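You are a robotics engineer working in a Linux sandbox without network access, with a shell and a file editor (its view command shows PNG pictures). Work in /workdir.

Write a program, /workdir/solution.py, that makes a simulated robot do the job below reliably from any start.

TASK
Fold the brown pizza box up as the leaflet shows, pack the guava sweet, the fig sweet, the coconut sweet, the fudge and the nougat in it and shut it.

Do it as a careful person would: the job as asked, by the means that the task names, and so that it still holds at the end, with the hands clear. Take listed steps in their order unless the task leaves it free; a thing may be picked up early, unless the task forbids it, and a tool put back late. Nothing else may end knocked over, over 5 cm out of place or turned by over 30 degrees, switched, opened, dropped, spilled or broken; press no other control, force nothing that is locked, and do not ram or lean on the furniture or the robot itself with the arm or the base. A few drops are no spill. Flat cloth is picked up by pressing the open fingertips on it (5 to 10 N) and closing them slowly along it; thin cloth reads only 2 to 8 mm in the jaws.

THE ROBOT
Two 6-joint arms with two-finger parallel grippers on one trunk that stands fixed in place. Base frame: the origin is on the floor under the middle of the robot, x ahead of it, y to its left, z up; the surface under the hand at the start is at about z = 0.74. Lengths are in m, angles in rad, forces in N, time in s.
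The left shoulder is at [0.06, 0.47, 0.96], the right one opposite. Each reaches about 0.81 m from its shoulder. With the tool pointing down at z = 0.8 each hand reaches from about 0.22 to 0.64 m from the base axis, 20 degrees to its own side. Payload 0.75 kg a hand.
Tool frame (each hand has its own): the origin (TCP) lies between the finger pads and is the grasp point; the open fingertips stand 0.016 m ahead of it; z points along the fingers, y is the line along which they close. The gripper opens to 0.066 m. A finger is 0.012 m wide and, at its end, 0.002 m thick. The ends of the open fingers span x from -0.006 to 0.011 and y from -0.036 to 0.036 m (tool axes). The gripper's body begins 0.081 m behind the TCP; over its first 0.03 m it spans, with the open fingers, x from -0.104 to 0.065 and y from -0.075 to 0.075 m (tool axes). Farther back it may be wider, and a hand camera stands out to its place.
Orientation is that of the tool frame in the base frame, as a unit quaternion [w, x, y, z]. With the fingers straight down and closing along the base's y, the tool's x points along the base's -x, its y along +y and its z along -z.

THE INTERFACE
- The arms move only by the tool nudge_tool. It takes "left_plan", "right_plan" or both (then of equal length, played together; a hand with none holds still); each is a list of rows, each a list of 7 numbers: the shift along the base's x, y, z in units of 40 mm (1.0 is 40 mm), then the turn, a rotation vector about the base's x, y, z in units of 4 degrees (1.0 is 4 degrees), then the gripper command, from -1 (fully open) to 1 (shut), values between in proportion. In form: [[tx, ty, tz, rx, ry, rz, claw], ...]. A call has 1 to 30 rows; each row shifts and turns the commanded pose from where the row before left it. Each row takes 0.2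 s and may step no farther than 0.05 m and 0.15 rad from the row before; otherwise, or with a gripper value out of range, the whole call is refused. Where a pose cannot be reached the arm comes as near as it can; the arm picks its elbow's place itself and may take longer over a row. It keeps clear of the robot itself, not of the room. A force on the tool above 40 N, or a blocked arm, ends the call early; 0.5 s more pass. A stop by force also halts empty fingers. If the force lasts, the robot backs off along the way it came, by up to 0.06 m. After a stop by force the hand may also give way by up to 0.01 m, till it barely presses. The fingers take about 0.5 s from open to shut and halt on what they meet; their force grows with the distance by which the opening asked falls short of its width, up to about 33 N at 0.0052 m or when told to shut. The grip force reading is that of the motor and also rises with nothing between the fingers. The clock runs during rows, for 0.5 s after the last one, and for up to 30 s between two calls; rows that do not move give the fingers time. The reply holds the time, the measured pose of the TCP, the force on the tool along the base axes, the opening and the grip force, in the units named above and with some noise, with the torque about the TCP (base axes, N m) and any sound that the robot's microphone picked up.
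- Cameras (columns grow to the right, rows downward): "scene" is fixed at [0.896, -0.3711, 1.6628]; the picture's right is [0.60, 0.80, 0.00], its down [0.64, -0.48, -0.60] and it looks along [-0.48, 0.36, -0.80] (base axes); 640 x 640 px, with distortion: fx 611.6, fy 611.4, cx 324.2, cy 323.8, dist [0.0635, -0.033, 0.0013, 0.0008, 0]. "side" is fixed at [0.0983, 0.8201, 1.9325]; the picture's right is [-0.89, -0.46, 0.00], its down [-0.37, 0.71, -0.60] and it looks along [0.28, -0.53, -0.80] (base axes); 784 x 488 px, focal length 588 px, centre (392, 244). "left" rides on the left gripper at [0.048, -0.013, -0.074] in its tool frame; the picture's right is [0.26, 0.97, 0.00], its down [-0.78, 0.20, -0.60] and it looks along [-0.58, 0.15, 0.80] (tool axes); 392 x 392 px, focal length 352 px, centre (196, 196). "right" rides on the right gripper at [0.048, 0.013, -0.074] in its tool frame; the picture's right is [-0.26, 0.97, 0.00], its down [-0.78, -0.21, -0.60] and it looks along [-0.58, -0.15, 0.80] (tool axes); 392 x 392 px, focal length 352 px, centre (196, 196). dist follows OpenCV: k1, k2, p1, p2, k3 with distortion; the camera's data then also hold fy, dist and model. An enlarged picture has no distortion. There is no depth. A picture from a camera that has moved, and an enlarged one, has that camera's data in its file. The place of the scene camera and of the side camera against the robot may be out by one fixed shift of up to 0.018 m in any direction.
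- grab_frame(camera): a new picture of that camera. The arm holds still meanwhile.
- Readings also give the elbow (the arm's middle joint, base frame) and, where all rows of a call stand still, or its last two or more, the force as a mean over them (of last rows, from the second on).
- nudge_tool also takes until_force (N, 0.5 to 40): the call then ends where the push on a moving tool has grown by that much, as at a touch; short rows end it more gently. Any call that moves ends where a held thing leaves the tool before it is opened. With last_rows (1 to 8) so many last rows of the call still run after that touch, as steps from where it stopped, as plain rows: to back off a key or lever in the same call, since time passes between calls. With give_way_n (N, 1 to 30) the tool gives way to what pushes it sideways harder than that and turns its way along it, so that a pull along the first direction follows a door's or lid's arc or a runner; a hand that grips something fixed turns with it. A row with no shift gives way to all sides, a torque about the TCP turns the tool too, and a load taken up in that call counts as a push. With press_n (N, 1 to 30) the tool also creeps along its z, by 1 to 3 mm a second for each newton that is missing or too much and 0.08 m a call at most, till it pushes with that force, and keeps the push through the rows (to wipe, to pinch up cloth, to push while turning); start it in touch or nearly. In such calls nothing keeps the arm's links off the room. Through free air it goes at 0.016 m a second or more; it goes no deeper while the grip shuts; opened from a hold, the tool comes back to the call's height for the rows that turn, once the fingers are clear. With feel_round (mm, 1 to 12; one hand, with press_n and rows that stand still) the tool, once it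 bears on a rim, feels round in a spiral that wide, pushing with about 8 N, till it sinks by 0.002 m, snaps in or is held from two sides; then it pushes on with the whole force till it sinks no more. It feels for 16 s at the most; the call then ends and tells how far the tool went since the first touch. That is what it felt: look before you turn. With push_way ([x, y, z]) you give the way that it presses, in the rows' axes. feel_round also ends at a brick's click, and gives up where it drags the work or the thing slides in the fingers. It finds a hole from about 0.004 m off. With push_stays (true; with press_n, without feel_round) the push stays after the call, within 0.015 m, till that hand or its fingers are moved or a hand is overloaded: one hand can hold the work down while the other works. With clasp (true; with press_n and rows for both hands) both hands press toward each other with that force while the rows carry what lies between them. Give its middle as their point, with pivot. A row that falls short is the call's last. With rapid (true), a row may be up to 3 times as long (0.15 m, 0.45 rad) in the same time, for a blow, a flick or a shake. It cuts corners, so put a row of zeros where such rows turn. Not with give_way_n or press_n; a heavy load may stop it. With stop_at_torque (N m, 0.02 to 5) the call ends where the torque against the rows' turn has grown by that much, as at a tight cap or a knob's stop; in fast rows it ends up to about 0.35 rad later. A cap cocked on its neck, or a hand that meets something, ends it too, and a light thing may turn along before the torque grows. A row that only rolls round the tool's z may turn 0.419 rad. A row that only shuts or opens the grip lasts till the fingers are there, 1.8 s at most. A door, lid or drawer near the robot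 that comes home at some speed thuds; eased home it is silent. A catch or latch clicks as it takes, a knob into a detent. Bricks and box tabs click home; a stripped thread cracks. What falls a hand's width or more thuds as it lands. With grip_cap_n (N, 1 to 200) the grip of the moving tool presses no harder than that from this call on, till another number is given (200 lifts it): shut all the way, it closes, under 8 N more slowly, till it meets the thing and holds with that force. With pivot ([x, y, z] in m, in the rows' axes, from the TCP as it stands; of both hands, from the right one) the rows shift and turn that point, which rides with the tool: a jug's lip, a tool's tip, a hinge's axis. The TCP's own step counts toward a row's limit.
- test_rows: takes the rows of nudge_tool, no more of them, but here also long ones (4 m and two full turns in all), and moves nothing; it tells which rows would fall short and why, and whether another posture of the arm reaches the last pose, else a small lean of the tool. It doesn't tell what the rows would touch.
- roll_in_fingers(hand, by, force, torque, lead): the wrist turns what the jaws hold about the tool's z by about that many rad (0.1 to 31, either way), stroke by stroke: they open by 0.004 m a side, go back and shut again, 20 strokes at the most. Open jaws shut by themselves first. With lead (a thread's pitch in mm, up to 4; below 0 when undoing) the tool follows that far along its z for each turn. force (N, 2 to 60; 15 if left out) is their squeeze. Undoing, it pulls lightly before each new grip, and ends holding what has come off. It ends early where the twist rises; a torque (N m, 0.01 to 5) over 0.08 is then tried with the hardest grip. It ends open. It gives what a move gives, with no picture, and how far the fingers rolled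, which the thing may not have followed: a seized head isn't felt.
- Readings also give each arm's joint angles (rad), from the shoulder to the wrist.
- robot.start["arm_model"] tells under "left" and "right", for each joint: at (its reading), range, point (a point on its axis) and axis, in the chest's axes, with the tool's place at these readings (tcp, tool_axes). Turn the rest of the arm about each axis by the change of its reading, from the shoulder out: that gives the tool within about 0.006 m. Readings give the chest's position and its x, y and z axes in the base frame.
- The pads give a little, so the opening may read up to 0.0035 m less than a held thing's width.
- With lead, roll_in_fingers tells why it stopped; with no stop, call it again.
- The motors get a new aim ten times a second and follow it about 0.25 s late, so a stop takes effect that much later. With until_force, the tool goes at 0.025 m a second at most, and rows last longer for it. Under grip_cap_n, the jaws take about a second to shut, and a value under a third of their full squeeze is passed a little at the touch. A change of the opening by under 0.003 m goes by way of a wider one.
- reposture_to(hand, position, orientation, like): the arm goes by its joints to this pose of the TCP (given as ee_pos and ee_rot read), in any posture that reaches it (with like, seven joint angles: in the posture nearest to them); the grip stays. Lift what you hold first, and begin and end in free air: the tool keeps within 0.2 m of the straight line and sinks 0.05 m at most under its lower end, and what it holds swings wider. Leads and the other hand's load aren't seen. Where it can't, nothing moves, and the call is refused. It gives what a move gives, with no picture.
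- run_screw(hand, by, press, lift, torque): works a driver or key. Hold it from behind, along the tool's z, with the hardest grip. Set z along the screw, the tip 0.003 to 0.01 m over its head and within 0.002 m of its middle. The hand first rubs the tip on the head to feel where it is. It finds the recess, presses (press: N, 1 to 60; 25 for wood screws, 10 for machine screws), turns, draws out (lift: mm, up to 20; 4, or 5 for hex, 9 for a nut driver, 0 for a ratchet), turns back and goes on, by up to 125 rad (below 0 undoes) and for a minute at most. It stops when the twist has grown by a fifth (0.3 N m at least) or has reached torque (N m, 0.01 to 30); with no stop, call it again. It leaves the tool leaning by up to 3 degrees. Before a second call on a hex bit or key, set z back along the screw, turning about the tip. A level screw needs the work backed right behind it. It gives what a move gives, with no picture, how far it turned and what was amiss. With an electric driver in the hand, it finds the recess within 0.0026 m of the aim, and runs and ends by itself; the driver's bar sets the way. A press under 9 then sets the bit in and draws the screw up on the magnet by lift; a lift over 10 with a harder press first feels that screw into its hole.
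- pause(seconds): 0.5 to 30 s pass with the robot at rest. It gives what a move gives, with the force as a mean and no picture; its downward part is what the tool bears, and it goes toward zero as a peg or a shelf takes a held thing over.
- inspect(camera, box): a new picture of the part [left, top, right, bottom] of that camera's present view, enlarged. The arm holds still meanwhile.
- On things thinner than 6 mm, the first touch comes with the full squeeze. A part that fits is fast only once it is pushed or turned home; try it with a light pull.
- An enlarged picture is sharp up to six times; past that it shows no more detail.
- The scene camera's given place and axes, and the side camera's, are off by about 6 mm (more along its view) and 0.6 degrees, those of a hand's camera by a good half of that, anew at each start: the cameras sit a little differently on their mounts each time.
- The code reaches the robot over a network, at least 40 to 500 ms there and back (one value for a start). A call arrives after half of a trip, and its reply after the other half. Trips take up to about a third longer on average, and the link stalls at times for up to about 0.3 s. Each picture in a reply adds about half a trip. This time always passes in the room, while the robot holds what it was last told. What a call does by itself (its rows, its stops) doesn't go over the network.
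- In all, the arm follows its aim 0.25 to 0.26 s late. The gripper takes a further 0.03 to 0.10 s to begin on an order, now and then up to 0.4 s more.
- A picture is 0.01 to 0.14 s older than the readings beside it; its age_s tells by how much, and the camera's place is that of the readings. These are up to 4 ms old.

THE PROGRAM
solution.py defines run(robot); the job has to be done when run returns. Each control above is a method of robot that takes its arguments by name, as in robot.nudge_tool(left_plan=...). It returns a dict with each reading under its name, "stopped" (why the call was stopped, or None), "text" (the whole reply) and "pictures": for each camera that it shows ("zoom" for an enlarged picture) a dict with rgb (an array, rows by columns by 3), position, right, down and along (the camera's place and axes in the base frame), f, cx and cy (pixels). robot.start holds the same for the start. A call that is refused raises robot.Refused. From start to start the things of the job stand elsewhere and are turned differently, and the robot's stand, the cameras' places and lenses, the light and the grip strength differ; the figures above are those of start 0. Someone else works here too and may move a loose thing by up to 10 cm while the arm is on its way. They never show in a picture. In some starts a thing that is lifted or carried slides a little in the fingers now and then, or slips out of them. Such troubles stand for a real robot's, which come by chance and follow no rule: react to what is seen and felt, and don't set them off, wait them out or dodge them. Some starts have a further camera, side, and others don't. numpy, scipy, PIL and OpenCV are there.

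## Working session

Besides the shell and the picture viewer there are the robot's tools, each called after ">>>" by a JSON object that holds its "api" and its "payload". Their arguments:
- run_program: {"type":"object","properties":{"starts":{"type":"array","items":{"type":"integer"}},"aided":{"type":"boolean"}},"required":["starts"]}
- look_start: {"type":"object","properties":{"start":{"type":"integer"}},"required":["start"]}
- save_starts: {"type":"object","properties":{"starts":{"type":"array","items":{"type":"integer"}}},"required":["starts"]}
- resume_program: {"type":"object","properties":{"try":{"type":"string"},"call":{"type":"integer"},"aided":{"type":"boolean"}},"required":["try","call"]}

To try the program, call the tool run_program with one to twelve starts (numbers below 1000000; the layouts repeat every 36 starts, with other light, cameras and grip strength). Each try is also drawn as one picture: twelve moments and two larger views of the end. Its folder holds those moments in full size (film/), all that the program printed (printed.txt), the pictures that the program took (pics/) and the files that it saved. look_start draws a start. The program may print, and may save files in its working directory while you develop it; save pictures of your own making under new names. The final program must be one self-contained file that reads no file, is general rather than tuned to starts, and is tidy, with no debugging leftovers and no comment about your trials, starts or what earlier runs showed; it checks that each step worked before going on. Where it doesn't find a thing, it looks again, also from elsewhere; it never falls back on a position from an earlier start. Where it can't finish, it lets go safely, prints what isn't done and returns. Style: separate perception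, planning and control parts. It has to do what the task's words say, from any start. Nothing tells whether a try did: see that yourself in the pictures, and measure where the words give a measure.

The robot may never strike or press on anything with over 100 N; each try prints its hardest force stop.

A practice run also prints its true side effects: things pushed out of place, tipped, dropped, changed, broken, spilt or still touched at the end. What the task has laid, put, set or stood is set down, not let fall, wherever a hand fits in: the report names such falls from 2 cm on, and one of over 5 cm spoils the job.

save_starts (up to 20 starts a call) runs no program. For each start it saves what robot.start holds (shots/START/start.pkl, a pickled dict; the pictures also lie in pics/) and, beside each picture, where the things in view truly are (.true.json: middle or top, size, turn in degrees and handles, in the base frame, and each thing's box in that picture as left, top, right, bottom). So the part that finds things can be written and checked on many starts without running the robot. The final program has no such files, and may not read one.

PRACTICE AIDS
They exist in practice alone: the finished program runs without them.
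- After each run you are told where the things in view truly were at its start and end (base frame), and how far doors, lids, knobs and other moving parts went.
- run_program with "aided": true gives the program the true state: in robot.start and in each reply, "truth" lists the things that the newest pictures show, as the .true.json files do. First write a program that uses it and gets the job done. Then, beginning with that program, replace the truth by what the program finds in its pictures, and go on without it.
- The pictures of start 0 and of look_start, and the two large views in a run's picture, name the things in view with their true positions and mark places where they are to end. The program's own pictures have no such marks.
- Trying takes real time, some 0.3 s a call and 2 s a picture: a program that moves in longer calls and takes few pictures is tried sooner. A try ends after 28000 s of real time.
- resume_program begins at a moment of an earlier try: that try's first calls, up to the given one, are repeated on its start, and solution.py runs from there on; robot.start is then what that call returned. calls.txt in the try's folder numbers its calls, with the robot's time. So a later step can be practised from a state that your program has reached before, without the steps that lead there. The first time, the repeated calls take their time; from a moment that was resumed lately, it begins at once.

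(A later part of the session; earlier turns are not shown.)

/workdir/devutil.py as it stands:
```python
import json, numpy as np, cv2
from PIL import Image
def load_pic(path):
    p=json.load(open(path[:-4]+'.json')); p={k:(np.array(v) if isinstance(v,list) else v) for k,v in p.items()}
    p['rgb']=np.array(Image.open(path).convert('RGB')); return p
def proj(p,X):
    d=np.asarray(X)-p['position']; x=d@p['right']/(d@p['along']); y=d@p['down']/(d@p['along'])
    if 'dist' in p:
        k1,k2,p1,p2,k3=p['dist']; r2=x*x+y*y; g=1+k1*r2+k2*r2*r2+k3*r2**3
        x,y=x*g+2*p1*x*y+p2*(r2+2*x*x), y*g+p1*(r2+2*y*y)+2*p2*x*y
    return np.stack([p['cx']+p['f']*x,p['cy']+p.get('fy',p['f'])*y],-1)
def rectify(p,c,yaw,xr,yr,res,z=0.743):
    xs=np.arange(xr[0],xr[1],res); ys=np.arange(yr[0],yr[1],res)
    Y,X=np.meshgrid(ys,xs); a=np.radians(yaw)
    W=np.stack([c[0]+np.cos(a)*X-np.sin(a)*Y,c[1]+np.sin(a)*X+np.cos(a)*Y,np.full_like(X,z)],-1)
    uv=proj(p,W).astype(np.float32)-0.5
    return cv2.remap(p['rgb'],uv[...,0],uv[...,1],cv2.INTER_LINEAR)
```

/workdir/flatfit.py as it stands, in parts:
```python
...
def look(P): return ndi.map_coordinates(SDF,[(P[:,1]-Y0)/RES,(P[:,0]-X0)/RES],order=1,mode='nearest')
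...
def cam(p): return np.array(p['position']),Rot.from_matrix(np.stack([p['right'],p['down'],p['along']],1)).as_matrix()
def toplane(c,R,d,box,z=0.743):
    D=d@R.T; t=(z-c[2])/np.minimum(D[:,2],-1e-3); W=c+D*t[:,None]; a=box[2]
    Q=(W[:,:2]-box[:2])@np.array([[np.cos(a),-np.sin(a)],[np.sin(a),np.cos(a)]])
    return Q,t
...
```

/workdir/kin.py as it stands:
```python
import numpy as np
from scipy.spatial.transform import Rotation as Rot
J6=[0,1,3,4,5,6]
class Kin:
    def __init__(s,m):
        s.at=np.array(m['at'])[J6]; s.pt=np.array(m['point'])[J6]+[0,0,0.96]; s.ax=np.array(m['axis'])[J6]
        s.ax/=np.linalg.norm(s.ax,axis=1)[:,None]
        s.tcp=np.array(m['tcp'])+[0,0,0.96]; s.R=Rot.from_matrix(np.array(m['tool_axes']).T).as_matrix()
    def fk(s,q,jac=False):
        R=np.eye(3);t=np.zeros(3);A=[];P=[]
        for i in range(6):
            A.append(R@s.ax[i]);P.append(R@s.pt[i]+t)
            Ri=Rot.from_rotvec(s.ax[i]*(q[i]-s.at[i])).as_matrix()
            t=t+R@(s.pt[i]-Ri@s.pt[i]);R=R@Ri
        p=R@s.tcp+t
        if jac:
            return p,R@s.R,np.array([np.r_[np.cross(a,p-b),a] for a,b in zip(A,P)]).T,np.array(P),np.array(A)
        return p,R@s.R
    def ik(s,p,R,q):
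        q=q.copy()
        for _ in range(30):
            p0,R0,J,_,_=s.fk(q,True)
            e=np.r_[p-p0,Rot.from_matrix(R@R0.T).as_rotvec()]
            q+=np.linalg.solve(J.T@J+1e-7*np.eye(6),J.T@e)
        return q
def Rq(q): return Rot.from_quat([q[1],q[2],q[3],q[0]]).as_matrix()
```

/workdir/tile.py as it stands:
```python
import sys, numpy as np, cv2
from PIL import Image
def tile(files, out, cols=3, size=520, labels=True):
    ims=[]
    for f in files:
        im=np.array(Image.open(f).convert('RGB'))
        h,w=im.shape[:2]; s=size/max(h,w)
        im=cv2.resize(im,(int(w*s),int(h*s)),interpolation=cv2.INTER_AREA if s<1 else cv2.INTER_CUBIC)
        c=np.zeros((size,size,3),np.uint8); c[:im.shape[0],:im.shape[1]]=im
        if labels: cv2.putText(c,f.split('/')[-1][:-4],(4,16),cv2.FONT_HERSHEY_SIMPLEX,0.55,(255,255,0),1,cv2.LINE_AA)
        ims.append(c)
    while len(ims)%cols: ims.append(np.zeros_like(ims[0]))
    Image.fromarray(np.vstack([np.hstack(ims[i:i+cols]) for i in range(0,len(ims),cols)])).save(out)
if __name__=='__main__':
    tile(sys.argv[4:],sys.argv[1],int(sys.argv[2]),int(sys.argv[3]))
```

```bash
cd /workdir; cat > an2.py <<'EOF'
from flatfit import *; from kin import *; import pickle
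np.set_printoptions(precision=1,suppress=True,linewidth=200)
out=pickle.load(open('an1.pkl','rb'))
for run in ('005_start30','005_start21'):
  D=pickle.load(open(f'runs/{run}/log.pkl','rb'))
  for h in ('left','right'):
    K=Kin(D['start']['arm_model'][h]); V=[]
    prevq=None
    for rn,box,e,d,inl in out:
        if rn!=run or e['hand']!=h or inl<0.7: continue
        r=e['r']; c,R=cam(e['pic']); p=np.array(r[h+'_ee_pos']); Rt=Rq(r[h+'_ee_rot'])
        q=K.ik(p,Rt,np.array(r[h+'_joint angles'])[J6]); _,_,J,P,A=K.fk(q,True)
        # gravity-ish levers
        com=[P[2]*0.5+P[1]*0.5,(P[2]+P[4])/2,P[4]*0.45+p*0.55-0.01*Rt[:,0]]; m=[0.8,1.0,1.0]
        tau=np.array([sum(mm*9.8*np.cross(cc-P[j],[0,0,-1])@A[j] for mm,cc,k in zip(m,com,(1,2,5)) if k>=j) for j in range(6)])
        qc=K.ik(e['p'],e['R'],q)
        V.append((q,p,Rt,c,R,d,box,tau,np.clip((qc-q)*200,-1,1)))
    def pose(x,v,mode):
        q,p,Rt,c,R,d,box,tau,sg=v
        dq=x[:6].copy()
        if mode>=2: dq=dq+x[12:18]*tau*0.3
        if mode>=3: dq=dq+x[18:24]*np.tanh(tau*10)
        p0,R0=K.fk(q); p1,R1=K.fk(q+dq); dR=R1@R0.T
        c1=p1+dR@(c-p0); Rc=dR@R
        if mode>=1: c1=c1+R1@x[6:9]; Rc=Rot.from_rotvec(R1@x[9:12]).as_matrix()@Rc
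        return c1,Rc,p1-p0
    def res(x,sc,mode):
        o=[]
        for v in V:
            c1,Rc,_=pose(x,v,mode); Q,t=toplane(c1,Rc,v[5][::3],v[6]); o.append(look(Q)/t*350/sc)
        return np.r_[np.concatenate(o),x[:6]/0.05,x[6:9]/0.003,x[9:12]/0.006,x[12:]/0.02]
    x=np.zeros(24)
    for mode in (0,1,2,3):
        for sc in ((20,6,2) if mode==0 else (2,)):
            x=least_squares(res,x,args=(sc,mode),loss='soft_l1',x_scale=0.01,max_nfev=15).x
        r=res(x,1,mode)[:-24]
        print(run,h,len(V),'mode',mode,'rms px %.2f'%np.sqrt(np.mean(r**2)),'dq',x[:6]*1000,'cam',x[6:9]*1000,x[9:12]*1000,'sag',x[12:18]*1000,x[18:]*1000)
EOF
time python3 an2.py
```

```text
005_start30 left 20 mode 0 rms px 3.59 dq [-15.   19.1 -22.8 -10.5  69.9 -48.9] cam [0. 0. 0.] [0. 0. 0.] sag [0. 0. 0. 0. 0. 0.] [0. 0. 0. 0. 0. 0.]
005_start30 left 20 mode 1 rms px 2.21 dq [-12.8  26.8 -32.3 -12.9  73.4 -31.6] cam [-1.  -1.6 -8.9] [ 2.6 20.1  1.4] sag [0. 0. 0. 0. 0. 0.] [0. 0. 0. 0. 0. 0.]
005_start30 left 20 mode 2 rms px 1.77 dq [-12.2  60.2 -61.6 -12.9  77.2 -41.1] cam [  0.8  -1.4 -11.1] [ 2.8 10.9 -5.1] sag [  0.   -8.4  17.2 -22.6 -34.4 -66.4] [0. 0. 0. 0. 0. 0.]
005_start30 left 20 mode 3 rms px 1.72 dq [-11.8  51.3 -75.9 -13.4  77.8 -34.7] cam [  0.5  -1.3 -10.6] [ 2.2 11.5 -1.4] sag [  0.   -7.9  19.3 -45.4 -22.    2. ] [  0.    5.7  13.8   2.4  -2.7 -14.7]
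005_start30 right 21 mode 0 rms px 3.15 dq [ -1.4   5.1  -0.4   7.6 -18.6 -29.8] cam [0. 0. 0.] [0. 0. 0.] sag [0. 0. 0. 0. 0. 0.] [0. 0. 0. 0. 0. 0.]
005_start30 right 21 mode 1 rms px 1.14 dq [  1.    1.7   2.5  11.5 -19.  -34.8] cam [ 0.3 -0.9 -2.2] [ 7.7  8.2 -0.4] sag [0. 0. 0. 0. 0. 0.] [0. 0. 0. 0. 0. 0.]
005_start30 right 21 mode 2 rms px 0.99 dq [  0.4  -2.3  -0.9  12.3 -20.3 -36.1] cam [ 0.2 -0.7 -1.9] [ 7.7  9.  -0.6] sag [-0.   0.8  5.2  1.1 -9.8  7.8] [0. 0. 0. 0. 0. 0.]
005_start30 right 21 mode 3 rms px 0.98 dq [  0.3   2.9  -6.1  12.2 -20.7 -36.4] cam [ 0.2 -0.7 -1.6] [ 7.5  9.  -0.3] sag [ 0.   0.9  5.5 -4.4 -1.5  6. ] [ 0.  -6.1  5.5  0.5 -0.8  1.3]
005_start21 left 17 mode 0 rms px 3.88 dq [ -3.3 -42.   46.4  36.7 -68.8 -50.7] cam [0. 0. 0.] [0. 0. 0.] sag [0. 0. 0. 0. 0. 0.] [0. 0. 0. 0. 0. 0.]
005_start21 left 17 mode 1 rms px 1.91 dq [  0.8 -12.   21.2  36.  -63.9 -54.8] cam [ 5.9  2.  -7.4] [ -2.2 -18.9  -0.3] sag [0. 0. 0. 0. 0. 0.] [0. 0. 0. 0. 0. 0.]
005_start21 left 17 mode 2 rms px 1.66 dq [  0.8 -50.   48.   34.4 -72.7 -49.4] cam [ 3.8 -0.2 -4.5] [-5.6 -9.7  0.4] sag [  0.    7.6  -6.5 -10.3  30.5   5.8] [0. 0. 0. 0. 0. 0.]
005_start21 left 17 mode 3 rms px 1.63 dq [  0.5 -47.   37.2  34.3 -71.7 -49.5] cam [ 4.4  0.  -5.6] [ -5.  -11.3   1.1] sag [ -0.    5.9  -6.3 -24.2  12.    2.2] [0.  6.8 4.2 2.1 4.  9.8]
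005_start21 right 21 mode 0 rms px 4.14 dq [ 21.8  17.5 -13.1 -54.    0.1  41.9] cam [0. 0. 0.] [0. 0. 0.] sag [0. 0. 0. 0. 0. 0.] [0. 0. 0. 0. 0. 0.]
005_start21 right 21 mode 1 rms px 1.22 dq [ 23.1   9.9  -7.2 -56.3  -7.5  58.1] cam [-8.2  3.   5.6] [-0.9 12.3  0.8] sag [0. 0. 0. 0. 0. 0.] [0. 0. 0. 0. 0. 0.]
005_start21 right 21 mode 2 rms px 1.15 dq [ 23.1  21.1 -16.8 -56.7  -4.3  59.4] cam [-7.2  3.5  4.8] [ 1.   8.8 -0.2] sag [ -0.   -2.2   3.   -4.  -11.2  93. ] [0. 0. 0. 0. 0. 0.]
005_start21 right 21 mode 3 rms px 1.09 dq [ 23.2  16.8 -36.  -57.1  -4.2  58.8] cam [-7.2  3.9  5.1] [1.6 8.9 1.1] sag [  0.   -1.9   3.4 -37.   -4.7  11.9] [ 0.   2.5 19.1  3.7 -0.4  8.8]
real	0m35.190s
user	0m57.816s
sys	0m0.212s
```

```bash
cd /workdir; python3 -c "import mujoco" ; pip list 2>/dev/null | head -40; cat > an3.py <<'EOF'
from kin import *
import pickle
np.set_printoptions(precision=1,suppress=True,linewidth=200)
for run in ('005_start30','005_start21'):
  D=pickle.load(open(f'runs/{run}/log.pkl','rb'))
  for hand in ('left','right'):
    K=Kin(D['start']['arm_model'][hand]); prev=None;rows=[]
    for e in D['log']:
        if e['hand']!=hand: continue
        r=e['r'];q=np.array(r[hand+'_joint angles'])[J6]; p,R,J,P,A=K.fk(q,True)
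        qm=K.ik(np.array(r[hand+'_ee_pos']),Rq(r[hand+'_ee_rot']),q)
        qc=K.ik(e['p'],e['R'],q)
        com=[P[2]*0.5+P[1]*0.5,(P[2]+P[4])/2,P[4]*0.45+p*0.55-0.01*R[:,0]]; m=[0.8,1.0,1.0]
        tau=np.array([sum(mm*9.8*np.cross(cc-P[j],[0,0,-1])@A[j] for mm,cc,k in zip(m,com,(1,2,5)) if k>=j) for j in range(6)])
        if prev is not None and abs(q[4])>0.3:
            rows.append(np.r_[(qm-prev)*1000,(qm-qc)*1000,tau,(qc-prevc)*1000,'pic' in e])
        prev=qm;prevc=qc
    rows=np.array(rows)
    print(run,hand)
    for j in range(6):
        big=(np.abs(rows[:,j])>6)&(rows[:,-1]==0)
        X=np.c_[np.ones(big.sum()),np.sign(rows[big,j]),rows[big,12+j]]
        c=np.linalg.lstsq(X,rows[big,6+j],rcond=None)[0]
        print('  joint',j,big.sum(),c,'res',np.std(rows[big,6+j]-X@c).round(1))
    if run=='005_start21':
        o=np.argsort(rows[:,13]); print(rows[o][::2][:,[13,19,1,7,14,20,2,8,24]] if hand=='right' else '')
EOF
python3 an3.py
```

```text
005_start30 left
  joint 0 26 [-2.9 -1.3  0. ] res 5.9
  joint 1 12 [ -5.7 -17.6   3. ] res 3.3
  joint 2 31 [-13.6  -5.3   4.1] res 5.5
  joint 3 32 [-1.4  0.1 80. ] res 24.6
  joint 4 32 [19.7 -2.1  7.1] res 12.1
  joint 5 36 [  40.3   -6.6 -329.4] res 30.7
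005_start30 right
  joint 0 32 [-0.8 -2.8  0. ] res 2.1
  joint 1 24 [ -0.1 -16.4   2.6] res 2.7
  joint 2 32 [ 1.6 -8.3  1.3] res 2.4
  joint 3 39 [ 2.  -2.5 -0.1] res 5.6
  joint 4 37 [-0.7 -4.1  0.1] res 3.0
  joint 5 41 [-5.8 -4.6 27.7] res 7.6
005_start21 left
  joint 0 27 [ 4.3 -1.3  0. ] res 7.9
  joint 1 13 [-20.4 -19.5   4.6] res 5.0
  joint 2 30 [ 1.4 -8.1 -0. ] res 8.3
  joint 3 33 [-17.3   0.4  83.9] res 28.5
  joint 4 32 [12.5 -2.9 34.2] res 16.2
  joint 5 37 [  65.    -8.5 -453. ] res 39.2

005_start21 right
  joint 0 31 [-0.6 -2.8  0. ] res 3.1
  joint 1 22 [ -4.8 -17.    3.3] res 3.1
  joint 2 35 [ 5.6 -5.2 -0.1] res 5.0
  joint 3 40 [ 2.1 -2.4  2.3] res 5.8
  joint 4 37 [-1.3 -3.   1.5] res 4.4
  joint 5 42 [ -5.9  -4.8 147.6] res 7.3
[[   4.6   -9.    -7.3   34.3    3.7  -10.4   -1.4    9.7    0. ]
 [   4.9  -19.   -18.    25.2    3.1   28.3   35.9    2.4    0. ]
 [   5.   -58.3  -59.8   25.4    3.9  138.7  137.8   -2.3    0. ]
 [   5.6 -410.7 -412.    33.2    4.   353.4  351.   -12.5    1. ]
 [   6.2  -39.4  -42.    36.7    4.1   43.8   43.    -2.5    0. ]
 [   6.3  -54.6  -59.7   30.6    3.9  111.9  110.     3.6    0. ]
 [   6.4  272.4  239.4    1.3    3.8 -291.5 -278.9   22.3    1. ]
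 [   6.4 -373.4 -375.3   39.3    4.1  516.5  497.9   -1.7    1. ]
 [   6.8   -4.8   -0.6   30.1    4.    13.    17.     7.3    0. ]
 [   6.8 -325.4 -309.2   36.1    4.1  192.6  191.5    1.1    1. ]
 [   6.8   -9.2    4.6   13.1    3.6  132.7  115.4   -3.7    1. ]
 [   6.9  -49.1  -49.5   21.8    3.8 -116.9 -115.1   15.9    1. ]
 [   6.9   14.3    2.9    1.8    3.6  -54.1  -39.4   11.     0. ]
 [   7.   116.1  120.7    5.9    3.6 -154.4 -146.4   13.     1. ]
 [   7.     9.4   -1.2   22.2    3.6  -19.5   -7.1   14.1    0. ]
 [   7.1 -196.9 -166.6   33.7    3.6  471.6  455.3   -1.2    1. ]
 [   7.2  -27.     0.9   26.4    3.7   20.4    8.6    0.1    0. ]
 [   7.2   45.2   45.3   -1.5    3.7  -33.3  -27.8   11.9    0. ]
 [   7.3  163.1  139.4    7.8    3.3    9.3   15.9    4.2    1. ]
 [   7.3   19.    23.3    5.1    3.6    0.6   -8.5    6.5    0. ]
 [   7.4   14.7   14.    -0.7    4.2  -46.9  -43.1   13.6    0. ]
 [   7.9  107.6  113.     5.9    3.9 -109.5 -108.9    9.     1. ]
 [   8.1   -8.7   -4.1   44.2    3.7   69.4   63.3   -1.8    0. ]
 [   8.3  -53.3  -20.9   39.5    3.8  106.5   98.8    4.4    0. ]
 [   8.5  -14.    -0.6   19.8    3.8   56.3   42.1    2.2    0. ]
 [   8.6   75.3   74.5    7.1    4.  -316.2 -320.9   12.     1. ]
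 [   8.6  -26.6    0.3   24.8    4.2  124.7   98.4    4.3    0. ]
 [   8.7   23.8    2.4    3.4    4.2  -22.9  -12.1   15.2    0. ]
 [   8.8 -203.  -169.4   46.2    3.9  167.8  165.9   -6.1    1. ]
 [   9.5   20.1   23.5    8.2    4.5  -30.3  -34.1   11.4    0. ]
 [   9.6  112.2  117.2   14.3    4.1   17.7   -1.    -2.8    1. ]
 [  10.    25.    24.8   12.6    4.2  -71.5  -74.    -4.2    0. ]]
```

```bash
cd /workdir; python3 -c "
from devutil import *
import pickle
ims=[]
for i in (0,1,3,6,7,21,23,25):
    s=pickle.load(open(f'shots/{i}/start.pkl','rb'))
    p=s['pictures']['scene']; im=p['rgb'].copy()
    for x,z,col in ((0.16,0.833,(255,0,0)),(0.16,0.79,(0,255,255)),):
        uv=proj(p,np.array([[x,y,z] for y in np.linspace(-0.6,0.6,30)]))
        for u in uv: cv2.circle(im,tuple(np.round(u).astype(int)),1,col,-1)
    for sy in (1,-1):
        u=proj(p,np.array([0.06,0.47*sy,0.96])); cv2.circle(im,tuple(np.round(u).astype(int)),3,(255,255,0),-1)
    ims.append(cv2.resize(im,(480,480),interpolation=cv2.INTER_AREA))
Image.fromarray(np.vstack([np.hstack(ims[r*4:r*4+4]) for r in range(2)])).save('v/b.png')
"
```

```text
(no output)
```

View /workdir/v/b.png

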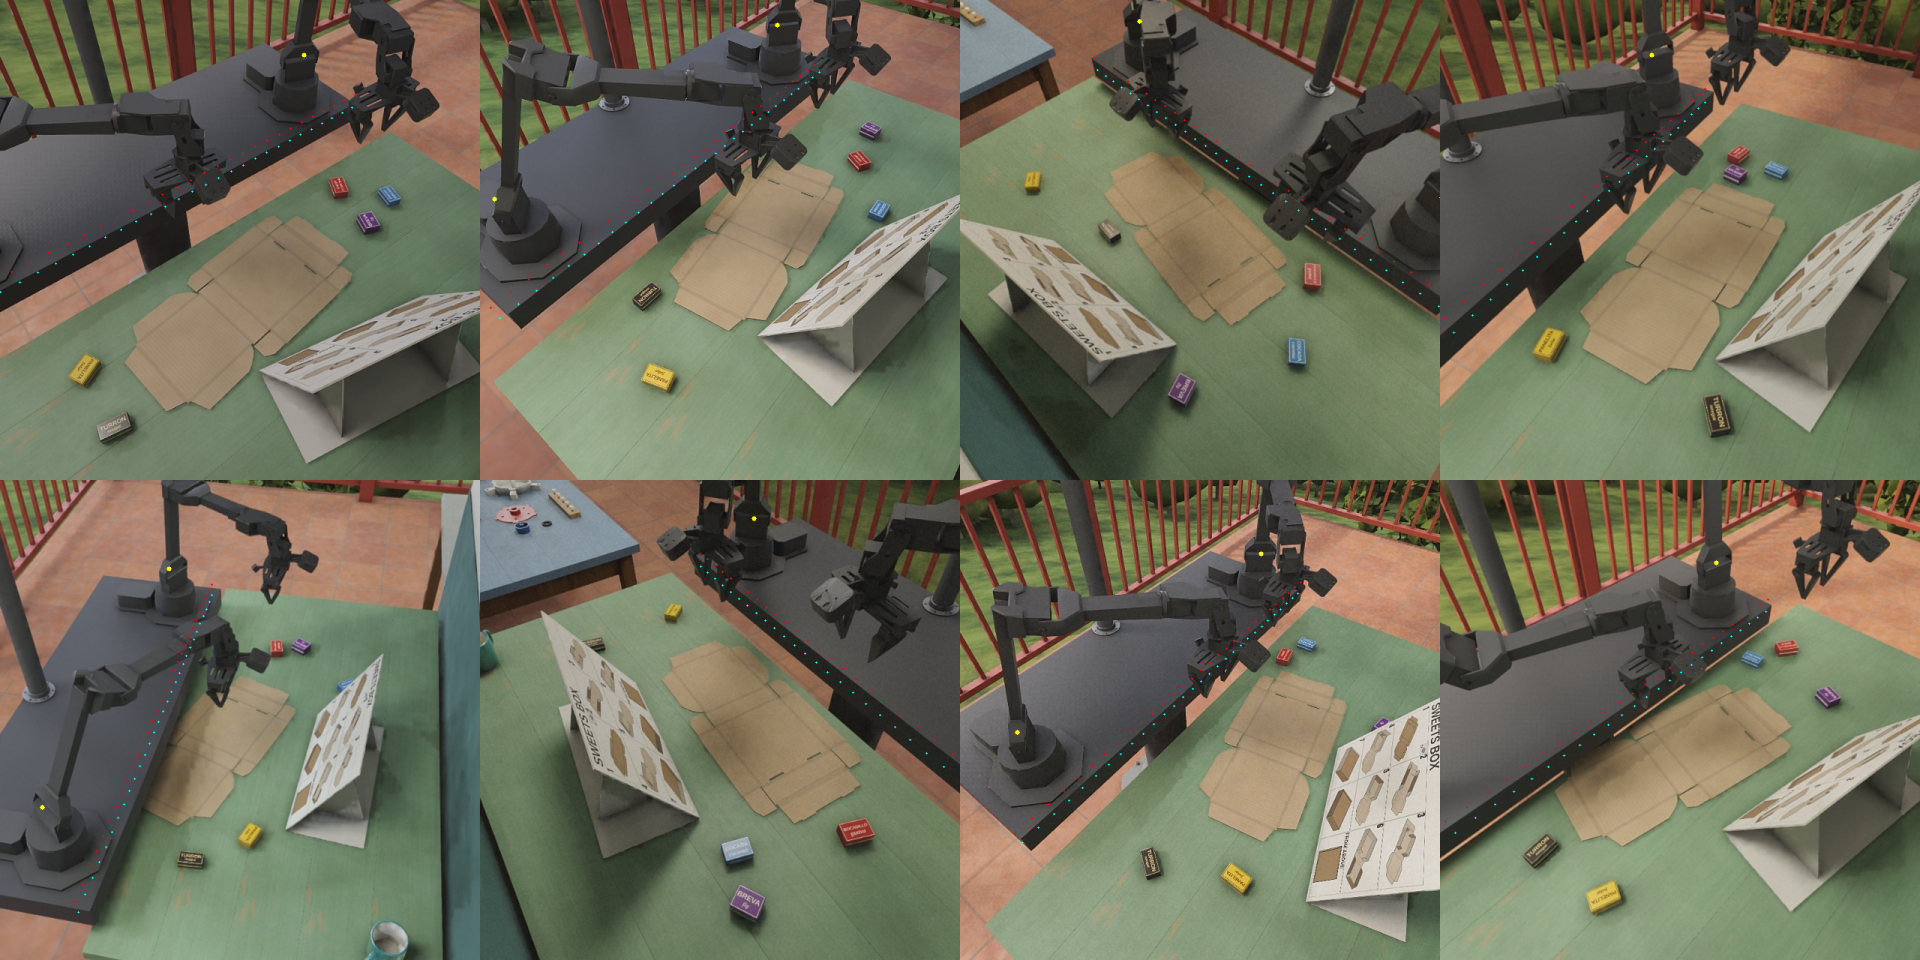

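```bash
mkdir -p /workdir/src /workdir/exp; cd /workdir; cat > src/a_base.py <<'EOF'
import numpy as np
import cv2
from scipy import ndimage
from scipy.spatial.transform import Rotation

MM = 0.001
DEG = np.pi / 180
UP = np.array([0.0, 0.0, 1.0])


def unit(v):
    v = np.asarray(v, float)
    return v / np.linalg.norm(v)


def turn(w):
    """Rotation matrix of a rotation vector."""
    return cv2.Rodrigues(np.asarray(w, float).reshape(3))[0]


def turn_of(R):
    """Rotation vector of a rotation matrix."""
    return Rotation.from_matrix(R).as_rotvec()


def cross(a, b):
    return np.array([a[1] * b[2] - a[2] * b[1], a[2] * b[0] - a[0] * b[2], a[0] * b[1] - a[1] * b[0]])


def tool_frame(z, y):
    """Tool axes with the fingers along z, closing as nearly along y as they can."""
    z = unit(z)
    y = unit(np.asarray(y, float) - z * (z @ np.asarray(y, float)))
    return np.stack([cross(y, z), y, z], 1)


def from_quat(q):
    return Rotation.from_quat([q[1], q[2], q[3], q[0]]).as_matrix()


def to_quat(R):
    x, y, z, w = Rotation.from_matrix(R).as_quat()
    return [float(w), float(x), float(y), float(z)]


JOINTS = [0, 1, 3, 4, 5, 6]


class Kinematics:
    """The six moving joints of one arm."""

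    def __init__(self, model, chest):
        self.at = np.array(model['at'], float)[JOINTS]
        self.limits = np.array(model['range'], float)[JOINTS]
        self.points = np.array(model['point'], float)[JOINTS] + chest
        axes = np.array(model['axis'], float)[JOINTS]
        self.axes = axes / np.linalg.norm(axes, axis=1)[:, None]
        self.tcp = np.array(model['tcp'], float) + chest
        self.tool = Rotation.from_matrix(np.array(model['tool_axes'], float).T).as_matrix()

    def chain(self, q):
        """TCP, tool axes, and a point and the direction of each joint axis."""
        R, t = np.eye(3), np.zeros(3)
        points, axes = np.empty((6, 3)), np.empty((6, 3))
        for i in range(6):
            points[i], axes[i] = R @ self.points[i] + t, R @ self.axes[i]
            R = R @ turn(self.axes[i] * (q[i] - self.at[i]))
            t = points[i] - R @ self.points[i]
        return R @ self.tcp + t, R @ self.tool, points, axes

    def pose(self, q):
        return self.chain(q)[:2]

    def solve(self, p, R, q):
        """Joint angles near q for a pose, and by how much they miss it."""
        q = np.array(q, float)
        for _ in range(40):
            p0, R0, points, axes = self.chain(q)
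            error = np.r_[p - p0, 0.2 * turn_of(R @ R0.T)]
            if error @ error < 1e-11:
                break
            J = np.r_[np.cross(axes, p0 - points).T, 0.2 * axes.T]
            step = np.linalg.solve(J.T @ J + 2e-6 * np.eye(6), J.T @ error)
            q += step * min(1.0, 0.4 / np.abs(step).max())
            q = np.clip(q, self.limits[:, 0], self.limits[:, 1])
        return q, float(np.linalg.norm(error))

    def weight_torques(self, q):
        """Torques of the arm's own weight about its joints, roughly."""
        p, R, points, axes = self.chain(q)
        masses = ((1, 0.8, (points[1] + points[2]) / 2), (2, 1.0, (points[2] + points[4]) / 2),
                  (5, 1.0, 0.45 * points[4] + 0.55 * p))
        return np.array([sum(-9.8 * m * cross(c - points[j], UP) @ axes[j] for last, m, c in masses if last >= j)
                         for j in range(6)])
EOF
cat > exp/ctl0.py <<'EOF'
import pickle, json
LOG=open('log.txt','w')
def log(*a):
    print(*a,file=LOG); LOG.flush()
np.set_printoptions(precision=1,suppress=True,linewidth=200)
FRICTION=np.array([2.8,15.5,7.0,2.5,3.5,4.0])*MM
SAG=np.array([0,2.6,1.5,0,0,0])*MM
class Arm:
    def __init__(s,name,start):
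        s.name=name; s.kin=Kinematics(start['arm_model'][name],np.array([0,0,0.96])); s.offset=np.zeros(6)
        s.read(start); s.gap=0.066
        s.reset(*s.kin.pose(s.q-SAG*s.kin.weight_torques(s.q)))
    def reset(s,p,R):
        s.cmd=(np.array(p),R); s.aim=s.q.copy(); s.side=np.zeros(6); s.bias=np.zeros(6)
    def read(s,r):
        n=s.name
        s.q=s.kin.solve(np.array(r[n+'_ee_pos']),from_quat(r[n+'_ee_rot']),np.array(r[n+'_joint angles'])[JOINTS])[0]
        s.force=np.array(r.get(n+'_mean force',r[n+'_ft_force'])); s.opening=r[n+'_finger_gap']
    def pose(s): return s.kin.pose(s.q+s.offset)
    def goal(s): return s.kin.pose(s.aim+s.offset)
    def rows(s,path):
        out=[]
        for p,R,gap in path:
            q,miss=s.kin.solve(p,R,s.aim+s.offset); q=q-s.offset
            if miss>0.001: log('MISS',s.name,miss,q)
            if abs(q[4])<0.2: log('SING',s.name,q)
            s.side=np.clip(s.side+(q-s.aim)/0.0015,-1,1); s.aim=q; s.gap=gap
            out+=s.row()
        return out
    def row(s):
        p,R=s.kin.pose(s.aim-SAG*s.kin.weight_torques(s.aim)+FRICTION*s.side+s.bias)
        d=p-s.cmd[0]; w=turn_of(R@s.cmd[1].T); s.cmd=(p,R)
        n=int(max(np.linalg.norm(d)/0.049,np.linalg.norm(w)/0.148))+1
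        return [[float(v) for v in np.r_[d/n/0.04,w/n/(4*DEG),np.clip(1-s.gap/0.033,-1,1)]]]*n
class Ctl:
    def __init__(s,robot):
        s.robot=robot; s.arms={n:Arm(n,robot.start) for n in('left','right')}; s.L=s.arms['left']; s.R=s.arms['right']; s.r=robot.start; s.n=0; s.truth={}
    def take(s,r):
        s.r=r; s.n+=1
        for a in s.arms.values(): a.read(r)
        if r['stopped']: log('STOPPED',r['stopped'])
        for t in r.get('truth',[]): s.truth[t['name'].replace('brown pizza ','').replace('box ','')]=t
    def send(s,rows,**kw):
        n=max(len(v) for v in rows.values())
        rows={k:v+[[0.0]*6+[v[-1][6]]]*(n-len(v)) for k,v in rows.items()}
        for i in range(0,n,30): s.take(s.robot.nudge_tool(**{k+'_plan':v[i:i+30] for k,v in rows.items()},**kw))
    def play(s,arm,path,rest=1,**kw):
        r=arm.rows(path); s.send({arm.name:r+[[0.0]*6+[r[-1][6]]]*rest},**kw)
    def line(s,arm,p,R,gap=None,step=0.025,turnstep=0.1):
        p0,R0=arm.goal(); g0=arm.gap; gap=g0 if gap is None else gap; w=turn_of(R@R0.T)
        n=int(max(np.linalg.norm(p-p0)/step,np.linalg.norm(w)/turnstep))+1
        return [(p0+(p-p0)*t,turn(w*t)@R0,g0+(gap-g0)*t) for t in np.arange(1,n+1)/n]
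    def settle(s,arm,tol=0.001,tries=3):
        for i in range(tries+1):
            e=arm.aim-arm.q; err=arm.goal()[0]-arm.pose()[0]
            log('   settle',arm.name,err*1000,e*1000)
            if np.linalg.norm(err)<tol or i==tries: break
            flip=(np.sign(e)!=np.sign(arm.side))&(np.abs(e)>0.0012)
            arm.bias+=np.where(flip,0.5,1.0)*e*(np.abs(e)>0.0008); arm.side=np.where(flip,np.sign(e)*0.8,arm.side)
            r=arm.row(); s.send({arm.name:r+[[0.0]*6+[r[-1][6]]]})
    def go(s,arm,p,R,gap=None,settle=True,**kw):
        s.play(arm,s.line(arm,np.array(p),R,gap,**kw))
        if settle: s.settle(arm)
    def jump(s,arm,p,R,like=None):
        s.take(s.robot.reposture_to(hand=arm.name,position=[float(v) for v in p],orientation=to_quat(R))); arm.reset(p,R)
    def angles(s,tag=''):
        b=s.truth.get('box',{})
        log(tag,'#%d'%s.n,'t',s.r.get('time'),b.get('centre'),b.get('yaw'),'tilt',b.get('tilt'),{k:v['now'] for k,v in s.truth.items() if abs(v.get('now',0))>0.4},'FL',s.L.force,'FR',s.R.force,'gap',s.L.opening,s.R.opening, s.r.get('sound',''))
    def zoom(s,cam,X,half=0.09):
        p=s.robot.start['pictures'].get(cam) or CAMS[cam]; d=np.array(X)-p['position']; z=d@p['along']
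        u=p['cx']+p['f']*(d@p['right'])/z; v=p['cy']+p['f']*(d@p['down'])/z; h=p['f']*half/z
        r=s.robot.inspect(camera=cam,box=[int(u-h),int(v-h),int(u+h),int(v+h)]); s.n+=1
        for t in r.get('truth',[]): s.truth[t['name'].replace('brown pizza ','').replace('box ','')]=t
    def grab(s,cam):
        r=s.robot.grab_frame(camera=cam); s.n+=1
        for t in r.get('truth',[]): s.truth[t['name'].replace('brown pizza ','').replace('box ','')]=t
        return r['pictures'][cam]
EOF
cat > exp/e1.py <<'EOF'
def run(robot):
    try: log('can read', open('/workdir/tile.py').read()[:10])
    except Exception as e: log('no read',e)
    c=Ctl(robot); L,R=c.L,c.R
    L.offset=np.array([-15.,19.1,-22.8,-10.5,69.9,-48.9])*MM; R.offset=np.array([1.,1.7,2.5,11.5,-19.,-34.8])*MM
    B=turn(UP*-178.4*DEG); O=np.array([0.34,0.019,0.74])
    W=lambda x,y,z: O+B@np.array([x,y,z])*MM
    # left holds
    RL=tool_frame(B@[0,0.35,-1],B@[-1,0,0])
    tip=lambda P,Rt,y=0: P-Rt@[0,y,0.016]
    c.go(L,tip(W(20,-60,60),RL),RL,0.0); c.go(L,tip(W(20,-60,10),RL),RL)
    for z in (6,3,0,-3,-6):
        c.go(L,tip(W(20,-60,z),RL),RL,settle=False); log(z,(L.pose()[0]+RL@[0,0,0.016]-O)*1000,L.force)
    c.angles('held')
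    # right: straddle the far side wall; tool y = box -x (outward)
    def RR(roll):
        return turn(B@np.array([0,1,0])*roll*DEG)@tool_frame(B@[0,-0.25,-1],B@[1,0,0])
    R0=RR(-6)
    log('R0',R0)
    # outer finger is at tool -y
    def at(x,z,roll,gap=0.066): Rt=RR(roll); return (tip(W(x,60,z),Rt,-gap/2),Rt,gap)
    c.go(R,*at(-146,50,6)); c.go(R,*at(-146,8,6)); c.grab('right'); c.zoom('scene',W(-120,60,20))
    for z in (4,2,0,-2):
        c.go(R,*at(-146,z,6),settle=False); p,Rt=R.pose(); log(z,B.T@(p+Rt@[0,-.033,0.016]-O)*1000,B.T@(p+Rt@[0,.033,0.016]-O)*1000,R.force)
    for x in (-143,-140,-137,-134):
        c.go(R,*at(x,-1,6),settle=False); p,Rt=R.pose(); log(x,B.T@(p+Rt@[0,-.033,0.016]-O)*1000,R.force); c.angles()
    c.grab('right'); c.zoom('scene',W(-120,60,20))
    for a in (5,10,15,20,30,40,50):
        r=42
        c.go(R,*at(-91.5-r*np.cos(a*DEG),r*np.sin(a*DEG),6),settle=False); p,Rt=R.pose(); log(a,B.T@(p+Rt@[0,-.033,0.016]-O)*1000,R.force)
        if a in (15,50): c.zoom('scene',W(-120,60,20))
        c.angles()
    for x,z in ((-110,32),(-100,32),(-93,32),(-100,32),(-115,32),(-93,32),(-80,32),(-70,32),(-85,32),(-110,32)):
        c.go(R,*at(x,z,6),settle=False); p,Rt=R.pose(); log(x,B.T@(p+Rt@[0,-.033,0.016]-O)*1000,R.force); c.angles()
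    c.zoom('scene',W(-120,60,20))
    for k in range(3):
        c.take(robot.pause(seconds=3)); c.angles()
EOF
cat > mk.sh <<'EOF'
#!/bin/bash
cat "$@" > /workdir/solution.py; python3 -c "import ast;ast.parse(open('/workdir/solution.py').read())"; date
EOF
chmod +x mk.sh; ./mk.sh src/a_base.py exp/ctl0.py exp/e1.py
python3 -c "
exec(open('src/a_base.py').read())
B=turn(UP*-178.4*DEG)
Rt=turn(B@np.array([0,1,0])*6*DEG)@tool_frame(B@[0,-0.25,-1],B@[1,0,0]); print(B.T@Rt)"
```

```text
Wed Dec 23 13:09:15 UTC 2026
[[-2.53518762e-02  9.94521895e-01 -1.01407505e-01]
 [ 9.70142500e-01  4.37822274e-19 -2.42535625e-01]
 [-2.41206990e-01 -1.04528463e-01 -9.64827958e-01]]
```

```bash
cd /workdir; sed -i 's/,6))/,-6))/g; s/,6),settle/,-6),settle/g; s/W(20,-60/W(55,-75/g' exp/e1.py; grep -n "at(" exp/e1.py | cut -c1-110; ./mk.sh src/a_base.py exp/ctl0.py exp/e1.py
```

```text
21:    def at(x,z,roll,gap=0.066): Rt=RR(roll); return (tip(W(x,60,z),Rt,-gap/2),Rt,gap)
22:    c.go(R,*at(-146,50,-6)); c.go(R,*at(-146,8,-6)); c.grab('right'); c.zoom('scene',W(-120,60,20))
24:        c.go(R,*at(-146,z,-6),settle=False); p,Rt=R.pose(); log(z,B.T@(p+Rt@[0,-.033,0.016]-O)*1000,B.T@(p+
26:        c.go(R,*at(x,-1,-6),settle=False); p,Rt=R.pose(); log(x,B.T@(p+Rt@[0,-.033,0.016]-O)*1000,R.force);
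30:        c.go(R,*at(-91.5-r*np.cos(a*DEG),r*np.sin(a*DEG),-6),settle=False); p,Rt=R.pose(); log(a,B.T@(p+Rt@
34:        c.go(R,*at(x,z,-6),settle=False); p,Rt=R.pose(); log(x,B.T@(p+Rt@[0,-.033,0.016]-O)*1000,R.force); 
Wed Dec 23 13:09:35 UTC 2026
```

>>> {"api": "run_program", "payload": {"starts": [30], "aided": true}}

```text
start 30: the program ran to its end; ended at 64 s after 51 calls; force stops 0; side effects: sweets box is still touched; picture: runs/006_start30/film.png
truly, at the start (base frame, m): brown pizza box middle [0.34, 0.019, 0.741], turned -178.0 degrees; guava sweet middle [0.309, 0.355, 0.753], turned -172.0 degrees; brown pizza box inside top [0.34, 0.017, 0.743], turned -178.0 degrees; fig sweet middle [0.333, 0.448, 0.754], turned -75.0 degrees; coconut sweet middle [0.545, 0.314, 0.751], turned -12.0 degrees; fudge middle [0.355, -0.457, 0.752], turned -75.0 degrees; nougat middle [0.451, -0.381, 0.752], turned -135.0 degrees; brown pizza box inner wall middle [0.335, 0.194, 0.741], turned to 0.0 degrees (shut 90.0, open 0.0); brown pizza box wall top middle [0.336, 0.167, 0.741], turned to -0.0 degrees (shut 90.0, open 0.0); brown pizza box front wall middle [0.337, 0.14, 0.741], turned to -0.0 degrees (shut 90.0, open 0.0); brown pizza box left front ear middle [0.452, 0.144, 0.741], turned to -0.0 degrees (shut 90.0, open 0.0); brown pizza box back wall middle [0.343, -0.102, 0.741], turned to -0.0 degrees (shut 90.0, open 0.0); brown pizza box lid middle [0.346, -0.217, 0.741], turned to 0.0 degrees (shut 90.0, open 0.0); brown pizza box right back ear middle [0.228, -0.104, 0.741], turned to 0.0 degrees (shut 90.0, open 0.0); brown pizza box right lid wing middle [0.241, -0.223, 0.741], turned to 0.0 degrees (shut 90.0,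 open 0.0); brown pizza box right front ear middle [0.221, 0.138, 0.741], turned to -0.0 degrees (shut 90.0, open 0.0)
truly, at the end (base frame, m): brown pizza box middle [0.34, 0.01, 0.741], turned 179.0 degrees; guava sweet middle [0.309, 0.355, 0.753], turned -172.0 degrees; brown pizza box inside top [0.34, 0.008, 0.743], turned 179.0 degrees; fig sweet middle [0.333, 0.448, 0.754], turned -75.0 degrees; coconut sweet middle [0.545, 0.314, 0.751], turned -12.0 degrees; fudge middle [0.355, -0.457, 0.752], turned -75.0 degrees; nougat middle [0.451, -0.381, 0.752], turned -135.0 degrees; brown pizza box front wall middle [0.341, 0.13, 0.742], turned to 0.0 degrees (shut 90.0, open 0.0); brown pizza box right front ear middle [0.226, 0.133, 0.742], turned to 0.0 degrees (shut 90.0, open 0.0); brown pizza box left side middle [0.455, 0.008, 0.742], turned to 1.2 degrees (shut 90.0, open 0.0); brown pizza box wall top middle [0.341, 0.158, 0.742], turned to -0.0 degrees (shut 90.0, open 0.0); brown pizza box left back ear middle [0.454, -0.112, 0.742], turned to -0.0 degrees (shut 90.0, open 0.0); brown pizza box right side middle [0.224, 0.011, 0.742], turned to 0.0 degrees (shut 90.0, open 0.0); brown pizza box inner wall middle [0.342, 0.185, 0.742], turned to -0.0 degrees (shut 90.0, open 0.0); brown pizza box back wall middle [0.338, -0.111, 0.742], turned to 0.0 degrees (shut 90.0, open 0.0); brown pizza box left front ear middle [0.457, 0.131, 0.742], turned to 0.0 degrees (shut 90.0, open 0.0)
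truly, parts that move: brown pizza box inner wall turns from 90 (shut) to 0 (open) degrees: 0 at the start, 0 to 0 on the way, -0 at the end; brown pizza box wall top turns from 90 (shut) to 0 (open) degrees: -0 at the start, -0 to -0 on the way, -0 at the end; brown pizza box front wall turns from 90 (shut) to 0 (open) degrees: -0 at the start, -0 to -0 on the way, 0 at the end; brown pizza box left front ear turns from 90 (shut) to 0 (open) degrees: -0 at the start, -0 to -0 on the way, 0 at the end; brown pizza box back wall turns from 90 (shut) to 0 (open) degrees: -0 at the start, -0 to -0 on the way, 0 at the end; brown pizza box lid turns from 90 (shut) to 0 (open) degrees: 0 at the start, 0 to 0 on the way, 0 at the end; brown pizza box right back ear turns from 90 (shut) to 0 (open) degrees: 0 at the start, 0 to 0 on the way, 0 at the end; brown pizza box right lid wing turns from 90 (shut) to 0 (open) degrees: 0 at the start, 0 to 0 on the way, 0 at the end
```

```bash
cd /workdir; d=$(ls -d runs/* | tail -1); cat $d/log.txt | cut -c1-220; ls $d/pics | grep png | tr '\n' ' '; python3 tile.py v/a.png 4 480 $(ls $d/pics/*.png | tail -n +5)
```

```text
can read import sys
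   settle left [ 0.2 -1.5  1.1] [ -4.7   0.   -1.4  28.8   0.5 -29. ]
   settle left [1.4 1.3 0.4] [-3.8 -1.8  1.1 -3.4  0.4  0.1]
   settle left [-1.1  0.3 -0.4] [ 2.2 -0.3  1.6 -2.8  0.7  8.4]
   settle left [-0.7  0.3  0.1] [ 2.2 -0.6 -0.7 -8.3  3.7  9.2]
   settle left [-1.  -0.8  0.2] [ 2.4  0.1 -1.5  0.2  2.8  3.9]
   settle left [-0.   0.7  0.7] [-0.1 -3.4  3.4 -3.  -1.5 -2.3]
6 [-57.1  72.6   6. ] [-2.4  3.7  2.6]
3 [-57.   71.9   3.6] [-2.4  4.3  3.9]
0 [-56.   70.3   3.4] [-3.   5.   8.9]
-3 [-55.6  69.    3.5] [-3.5  5.7 13.2]
-6 [-55.2  68.6   3.1] [-5.8  9.4 21.2]
held #11 t 15.3 [0.341, 0.015, 0.741] -179.0 tilt 0 {} FL [-5.8  9.4 21.2] FR [ 0.1 -0.9  0.2] gap 0.0 0.066 
R0 [[ 0.  -1.  -0.1]
 [-1.  -0.   0.2]
 [-0.2  0.1 -1. ]]
   settle right [-0.6  0.1 -0.6] [-2.   1.5  0.4  8.8  1.7 -6.3]
   settle right [-1.1 -0.  -0.1] [-0.4  3.8 -6.8  3.9 11.5  0.3]
   settle right [-0.5  0.2  2. ] [-0.1 -6.3  6.2  3.6 -1.9  1.5]
   settle right [ 0.  -0.3  1.8] [-0.1 -7.7  9.3 -0.1 -5.6 -0.5]
   settle right [1.8 1.2 4.7] [ 0.3 -5.8 -5.2 -3.3  2.7 -0.6]
4 [-144.4   61.3    2.1] [-78.8  61.    9.2] [3.1 3.6 1.1]
2 [-144.8   61.1    1.9] [-79.1  60.8   9. ] [-1.5 -2.1  2.8]
0 [-145.    61.1    1.8] [-79.4  60.8   8.7] [-3.  -3.2  2.7]
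-2 [-145.6   60.8    1. ] [-80.   60.5   7.9] [-10.4 -10.    4.3]
-143 [-145.6   60.6    0.9] [11.1  8.1 -0.9]
 #23 t 29.9 [0.342, 0.013, 0.741] -179.0 tilt 0 {} FL [-4.1  7.4 18.5] FR [11.1  8.1 -0.9] gap 0.0 0.066 
-140 [-142.5   60.5    1. ] [11.2  8.4 -0.1]
 #24 t 31.0 [0.343, 0.013, 0.741] -179.0 tilt 0 {} FL [-4.6  5.7 17.9] FR [11.2  8.4 -0.1] gap 0.0 0.066 
-137 [-141.6   61.9    1.1] [13.8  7.4 -1.1]
 #25 t 32.1 [0.342, 0.013, 0.741] -179.0 tilt 0 {} FL [-3.5  6.2 16.1] FR [13.8  7.4 -1.1] gap 0.0 0.066 
-134 [-140.4   63.1    1.2] [13.4  7.  -1.2]
 #26 t 33.2 [0.342, 0.012, 0.741] -179.0 tilt 0 {} FL [-3.2  6.  17.8] FR [13.4  7.  -1.2] gap 0.0 0.066 
5 [-138.4   66.1    1. ] [11.8  5.8 -2.9]
 #29 t 34.9 [0.34, 0.011, 0.741] -180.0 tilt 0 {} FL [-3.2  3.4 16.4] FR [11.8  5.8 -2.9] gap 0.0 0.066 
10 [-137.3   67.6    1.9] [10.5  3.6 -3.8]
 #30 t 36.0 [0.34, 0.011, 0.742] 180.0 tilt 0 {'left side': 1.0} FL [-3.5  3.3 16.8] FR [10.5  3.6 -3.8] gap 0.0 0.066 
15 [-130.1   60.8    7. ] [ 9.   8.5 -4. ]
 #32 t 37.1 [0.339, 0.01, 0.741] 179.0 tilt 0 {'left side': 1.3} FL [-3.9  4.1 16. ] FR [ 9.   8.5 -4. ] gap 0.0 0.066 
20 [-128.6   61.7    9.7] [ 8.7  8.  -3.4]
 #33 t 38.5 [0.339, 0.01, 0.741] 179.0 tilt 0 {'left side': 1.3} FL [-2.3  5.1 16.8] FR [ 8.7  8.  -3.4] gap 0.0 0.066 
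30 [-126.5   61.6   16.4] [ 7.9  8.  -3.4]
 #34 t 39.5 [0.339, 0.01, 0.741] 179.0 tilt 0 {'left side': 1.3} FL [-3.5  5.1 17.9] FR [ 7.9  8.  -3.4] gap 0.0 0.066 
40 [-122.1   60.2   22.8] [ 8.1  7.9 -2.5]
 #35 t 40.6 [0.339, 0.01, 0.741] 179.0 tilt 0 {'left side': 1.3} FL [-3.4  4.4 16.6] FR [ 8.1  7.9 -2.5] gap 0.0 0.066 
50 [-116.6   61.1   28.4] [ 8.7  7.5 -2.9]
 #37 t 41.7 [0.339, 0.01, 0.741] 179.0 tilt 0 {'left side': 1.3} FL [-3.4  4.7 18. ] FR [ 8.7  7.5 -2.9] gap 0.0 0.066 
-110 [-108.7   60.7   28.5] [ 8.7  7.5 -3. ]
 #38 t 43.0 [0.339, 0.01, 0.741] 179.0 tilt 0 {'left side': 1.3} FL [-3.9  4.3 17.5] FR [ 8.7  7.5 -3. ] gap 0.0 0.066 
-100 [-97.9  60.7  27.9] [ 8.   8.3 -2.4]
 #39 t 44.1 [0.339, 0.01, 0.741] 179.0 tilt 0 {'left side': 1.3} FL [-2.6  4.  17.1] FR [ 8.   8.3 -2.4] gap 0.0 0.066 
-93 [-91.4  61.3  28. ] [ 7.7  7.4 -2.7]
 #40 t 45.2 [0.339, 0.01, 0.741] 179.0 tilt 0 {'left side': 1.3} FL [-3.5  5.5 17.5] FR [ 7.7  7.4 -2.7] gap 0.0 0.066 
-100 [-98.9  60.5  33. ] [-8.  -7.4  0.7]
 #41 t 46.3 [0.339, 0.01, 0.741] 179.0 tilt 0 {'left side': 1.3} FL [-3.8  4.2 16.6] FR [-8.  -7.4  0.7] gap 0.0 0.066 
-115 [-114.9   60.8   33.6] [-7.5 -7.   1.1]
 #42 t 47.4 [0.339, 0.01, 0.741] 179.0 tilt 0 {'left side': 1.3} FL [-3.6  3.8 17.1] FR [-7.5 -7.   1.1] gap 0.0 0.066 
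-93 [-90.7  61.5  27.4] [ 7.2  7.9 -3.3]
 #43 t 48.4 [0.339, 0.01, 0.741] 179.0 tilt 0 {'left side': 1.3} FL [-3.1  4.5 17.1] FR [ 7.2  7.9 -3.3] gap 0.0 0.066 
-80 [-78.4  61.3  27.4] [ 8.   6.3 -3.1]
 #44 t 49.5 [0.339, 0.01, 0.741] 179.0 tilt 0 {'left side': 1.3} FL [-3.2  4.8 16.4] FR [ 8.   6.3 -3.1] gap 0.0 0.066 
-70 [-68.6  61.3  27.8] [ 6.8  8.  -3.3]
 #45 t 50.6 [0.339, 0.01, 0.741] 179.0 tilt 0 {'left side': 1.3} FL [-3.7  4.5 17.7] FR [ 6.8  8.  -3.3] gap 0.0 0.066 
-85 [-84.5  60.9  32.4] [-6.9 -6.7  0.7]
 #46 t 51.7 [0.339, 0.01, 0.741] 179.0 tilt 0 {'left side': 1.3} FL [-3.8  3.6 17.3] FR [-6.9 -6.7  0.7] gap 0.0 0.066 
-110 [-109.    60.2   32.6] [-8.  -7.7  0.7]
 #47 t 52.9 [0.339, 0.01, 0.741] 179.0 tilt 0 {'left side': 1.3} FL [-3.3  3.8 17.2] FR [-8.  -7.7  0.7] gap 0.0 0.066 
 #49 t 56.9 [0.34, 0.01, 0.741] 179.0 tilt 0 {'left side': 1.2} FL [-3.1  4.1 16.5] FR [-6.6 -6.   1.1] gap 0.0 0.066 
 #50 t 60.6 [0.34, 0.01, 0.741] 179.0 tilt 0 {'left side': 1.2} FL [-3.1  3.8 16.6] FR [-4.8 -4.5  1.1] gap 0.0 0.066 
 #51 t 64.3 [0.34, 0.01, 0.741] 179.0 tilt 0 {'left side': 1.2} FL [-3.2  3.5 16.4] FR [-3.7 -3.3  0.9] gap 0.0 0.066 
000_left.png 000_right.png 000_scene.png 000_side.png 020_right.png 021_zoom.png 032_right.png 033_zoom.png 038_zoom.png 044_zoom.png 057_zoom.png 
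```

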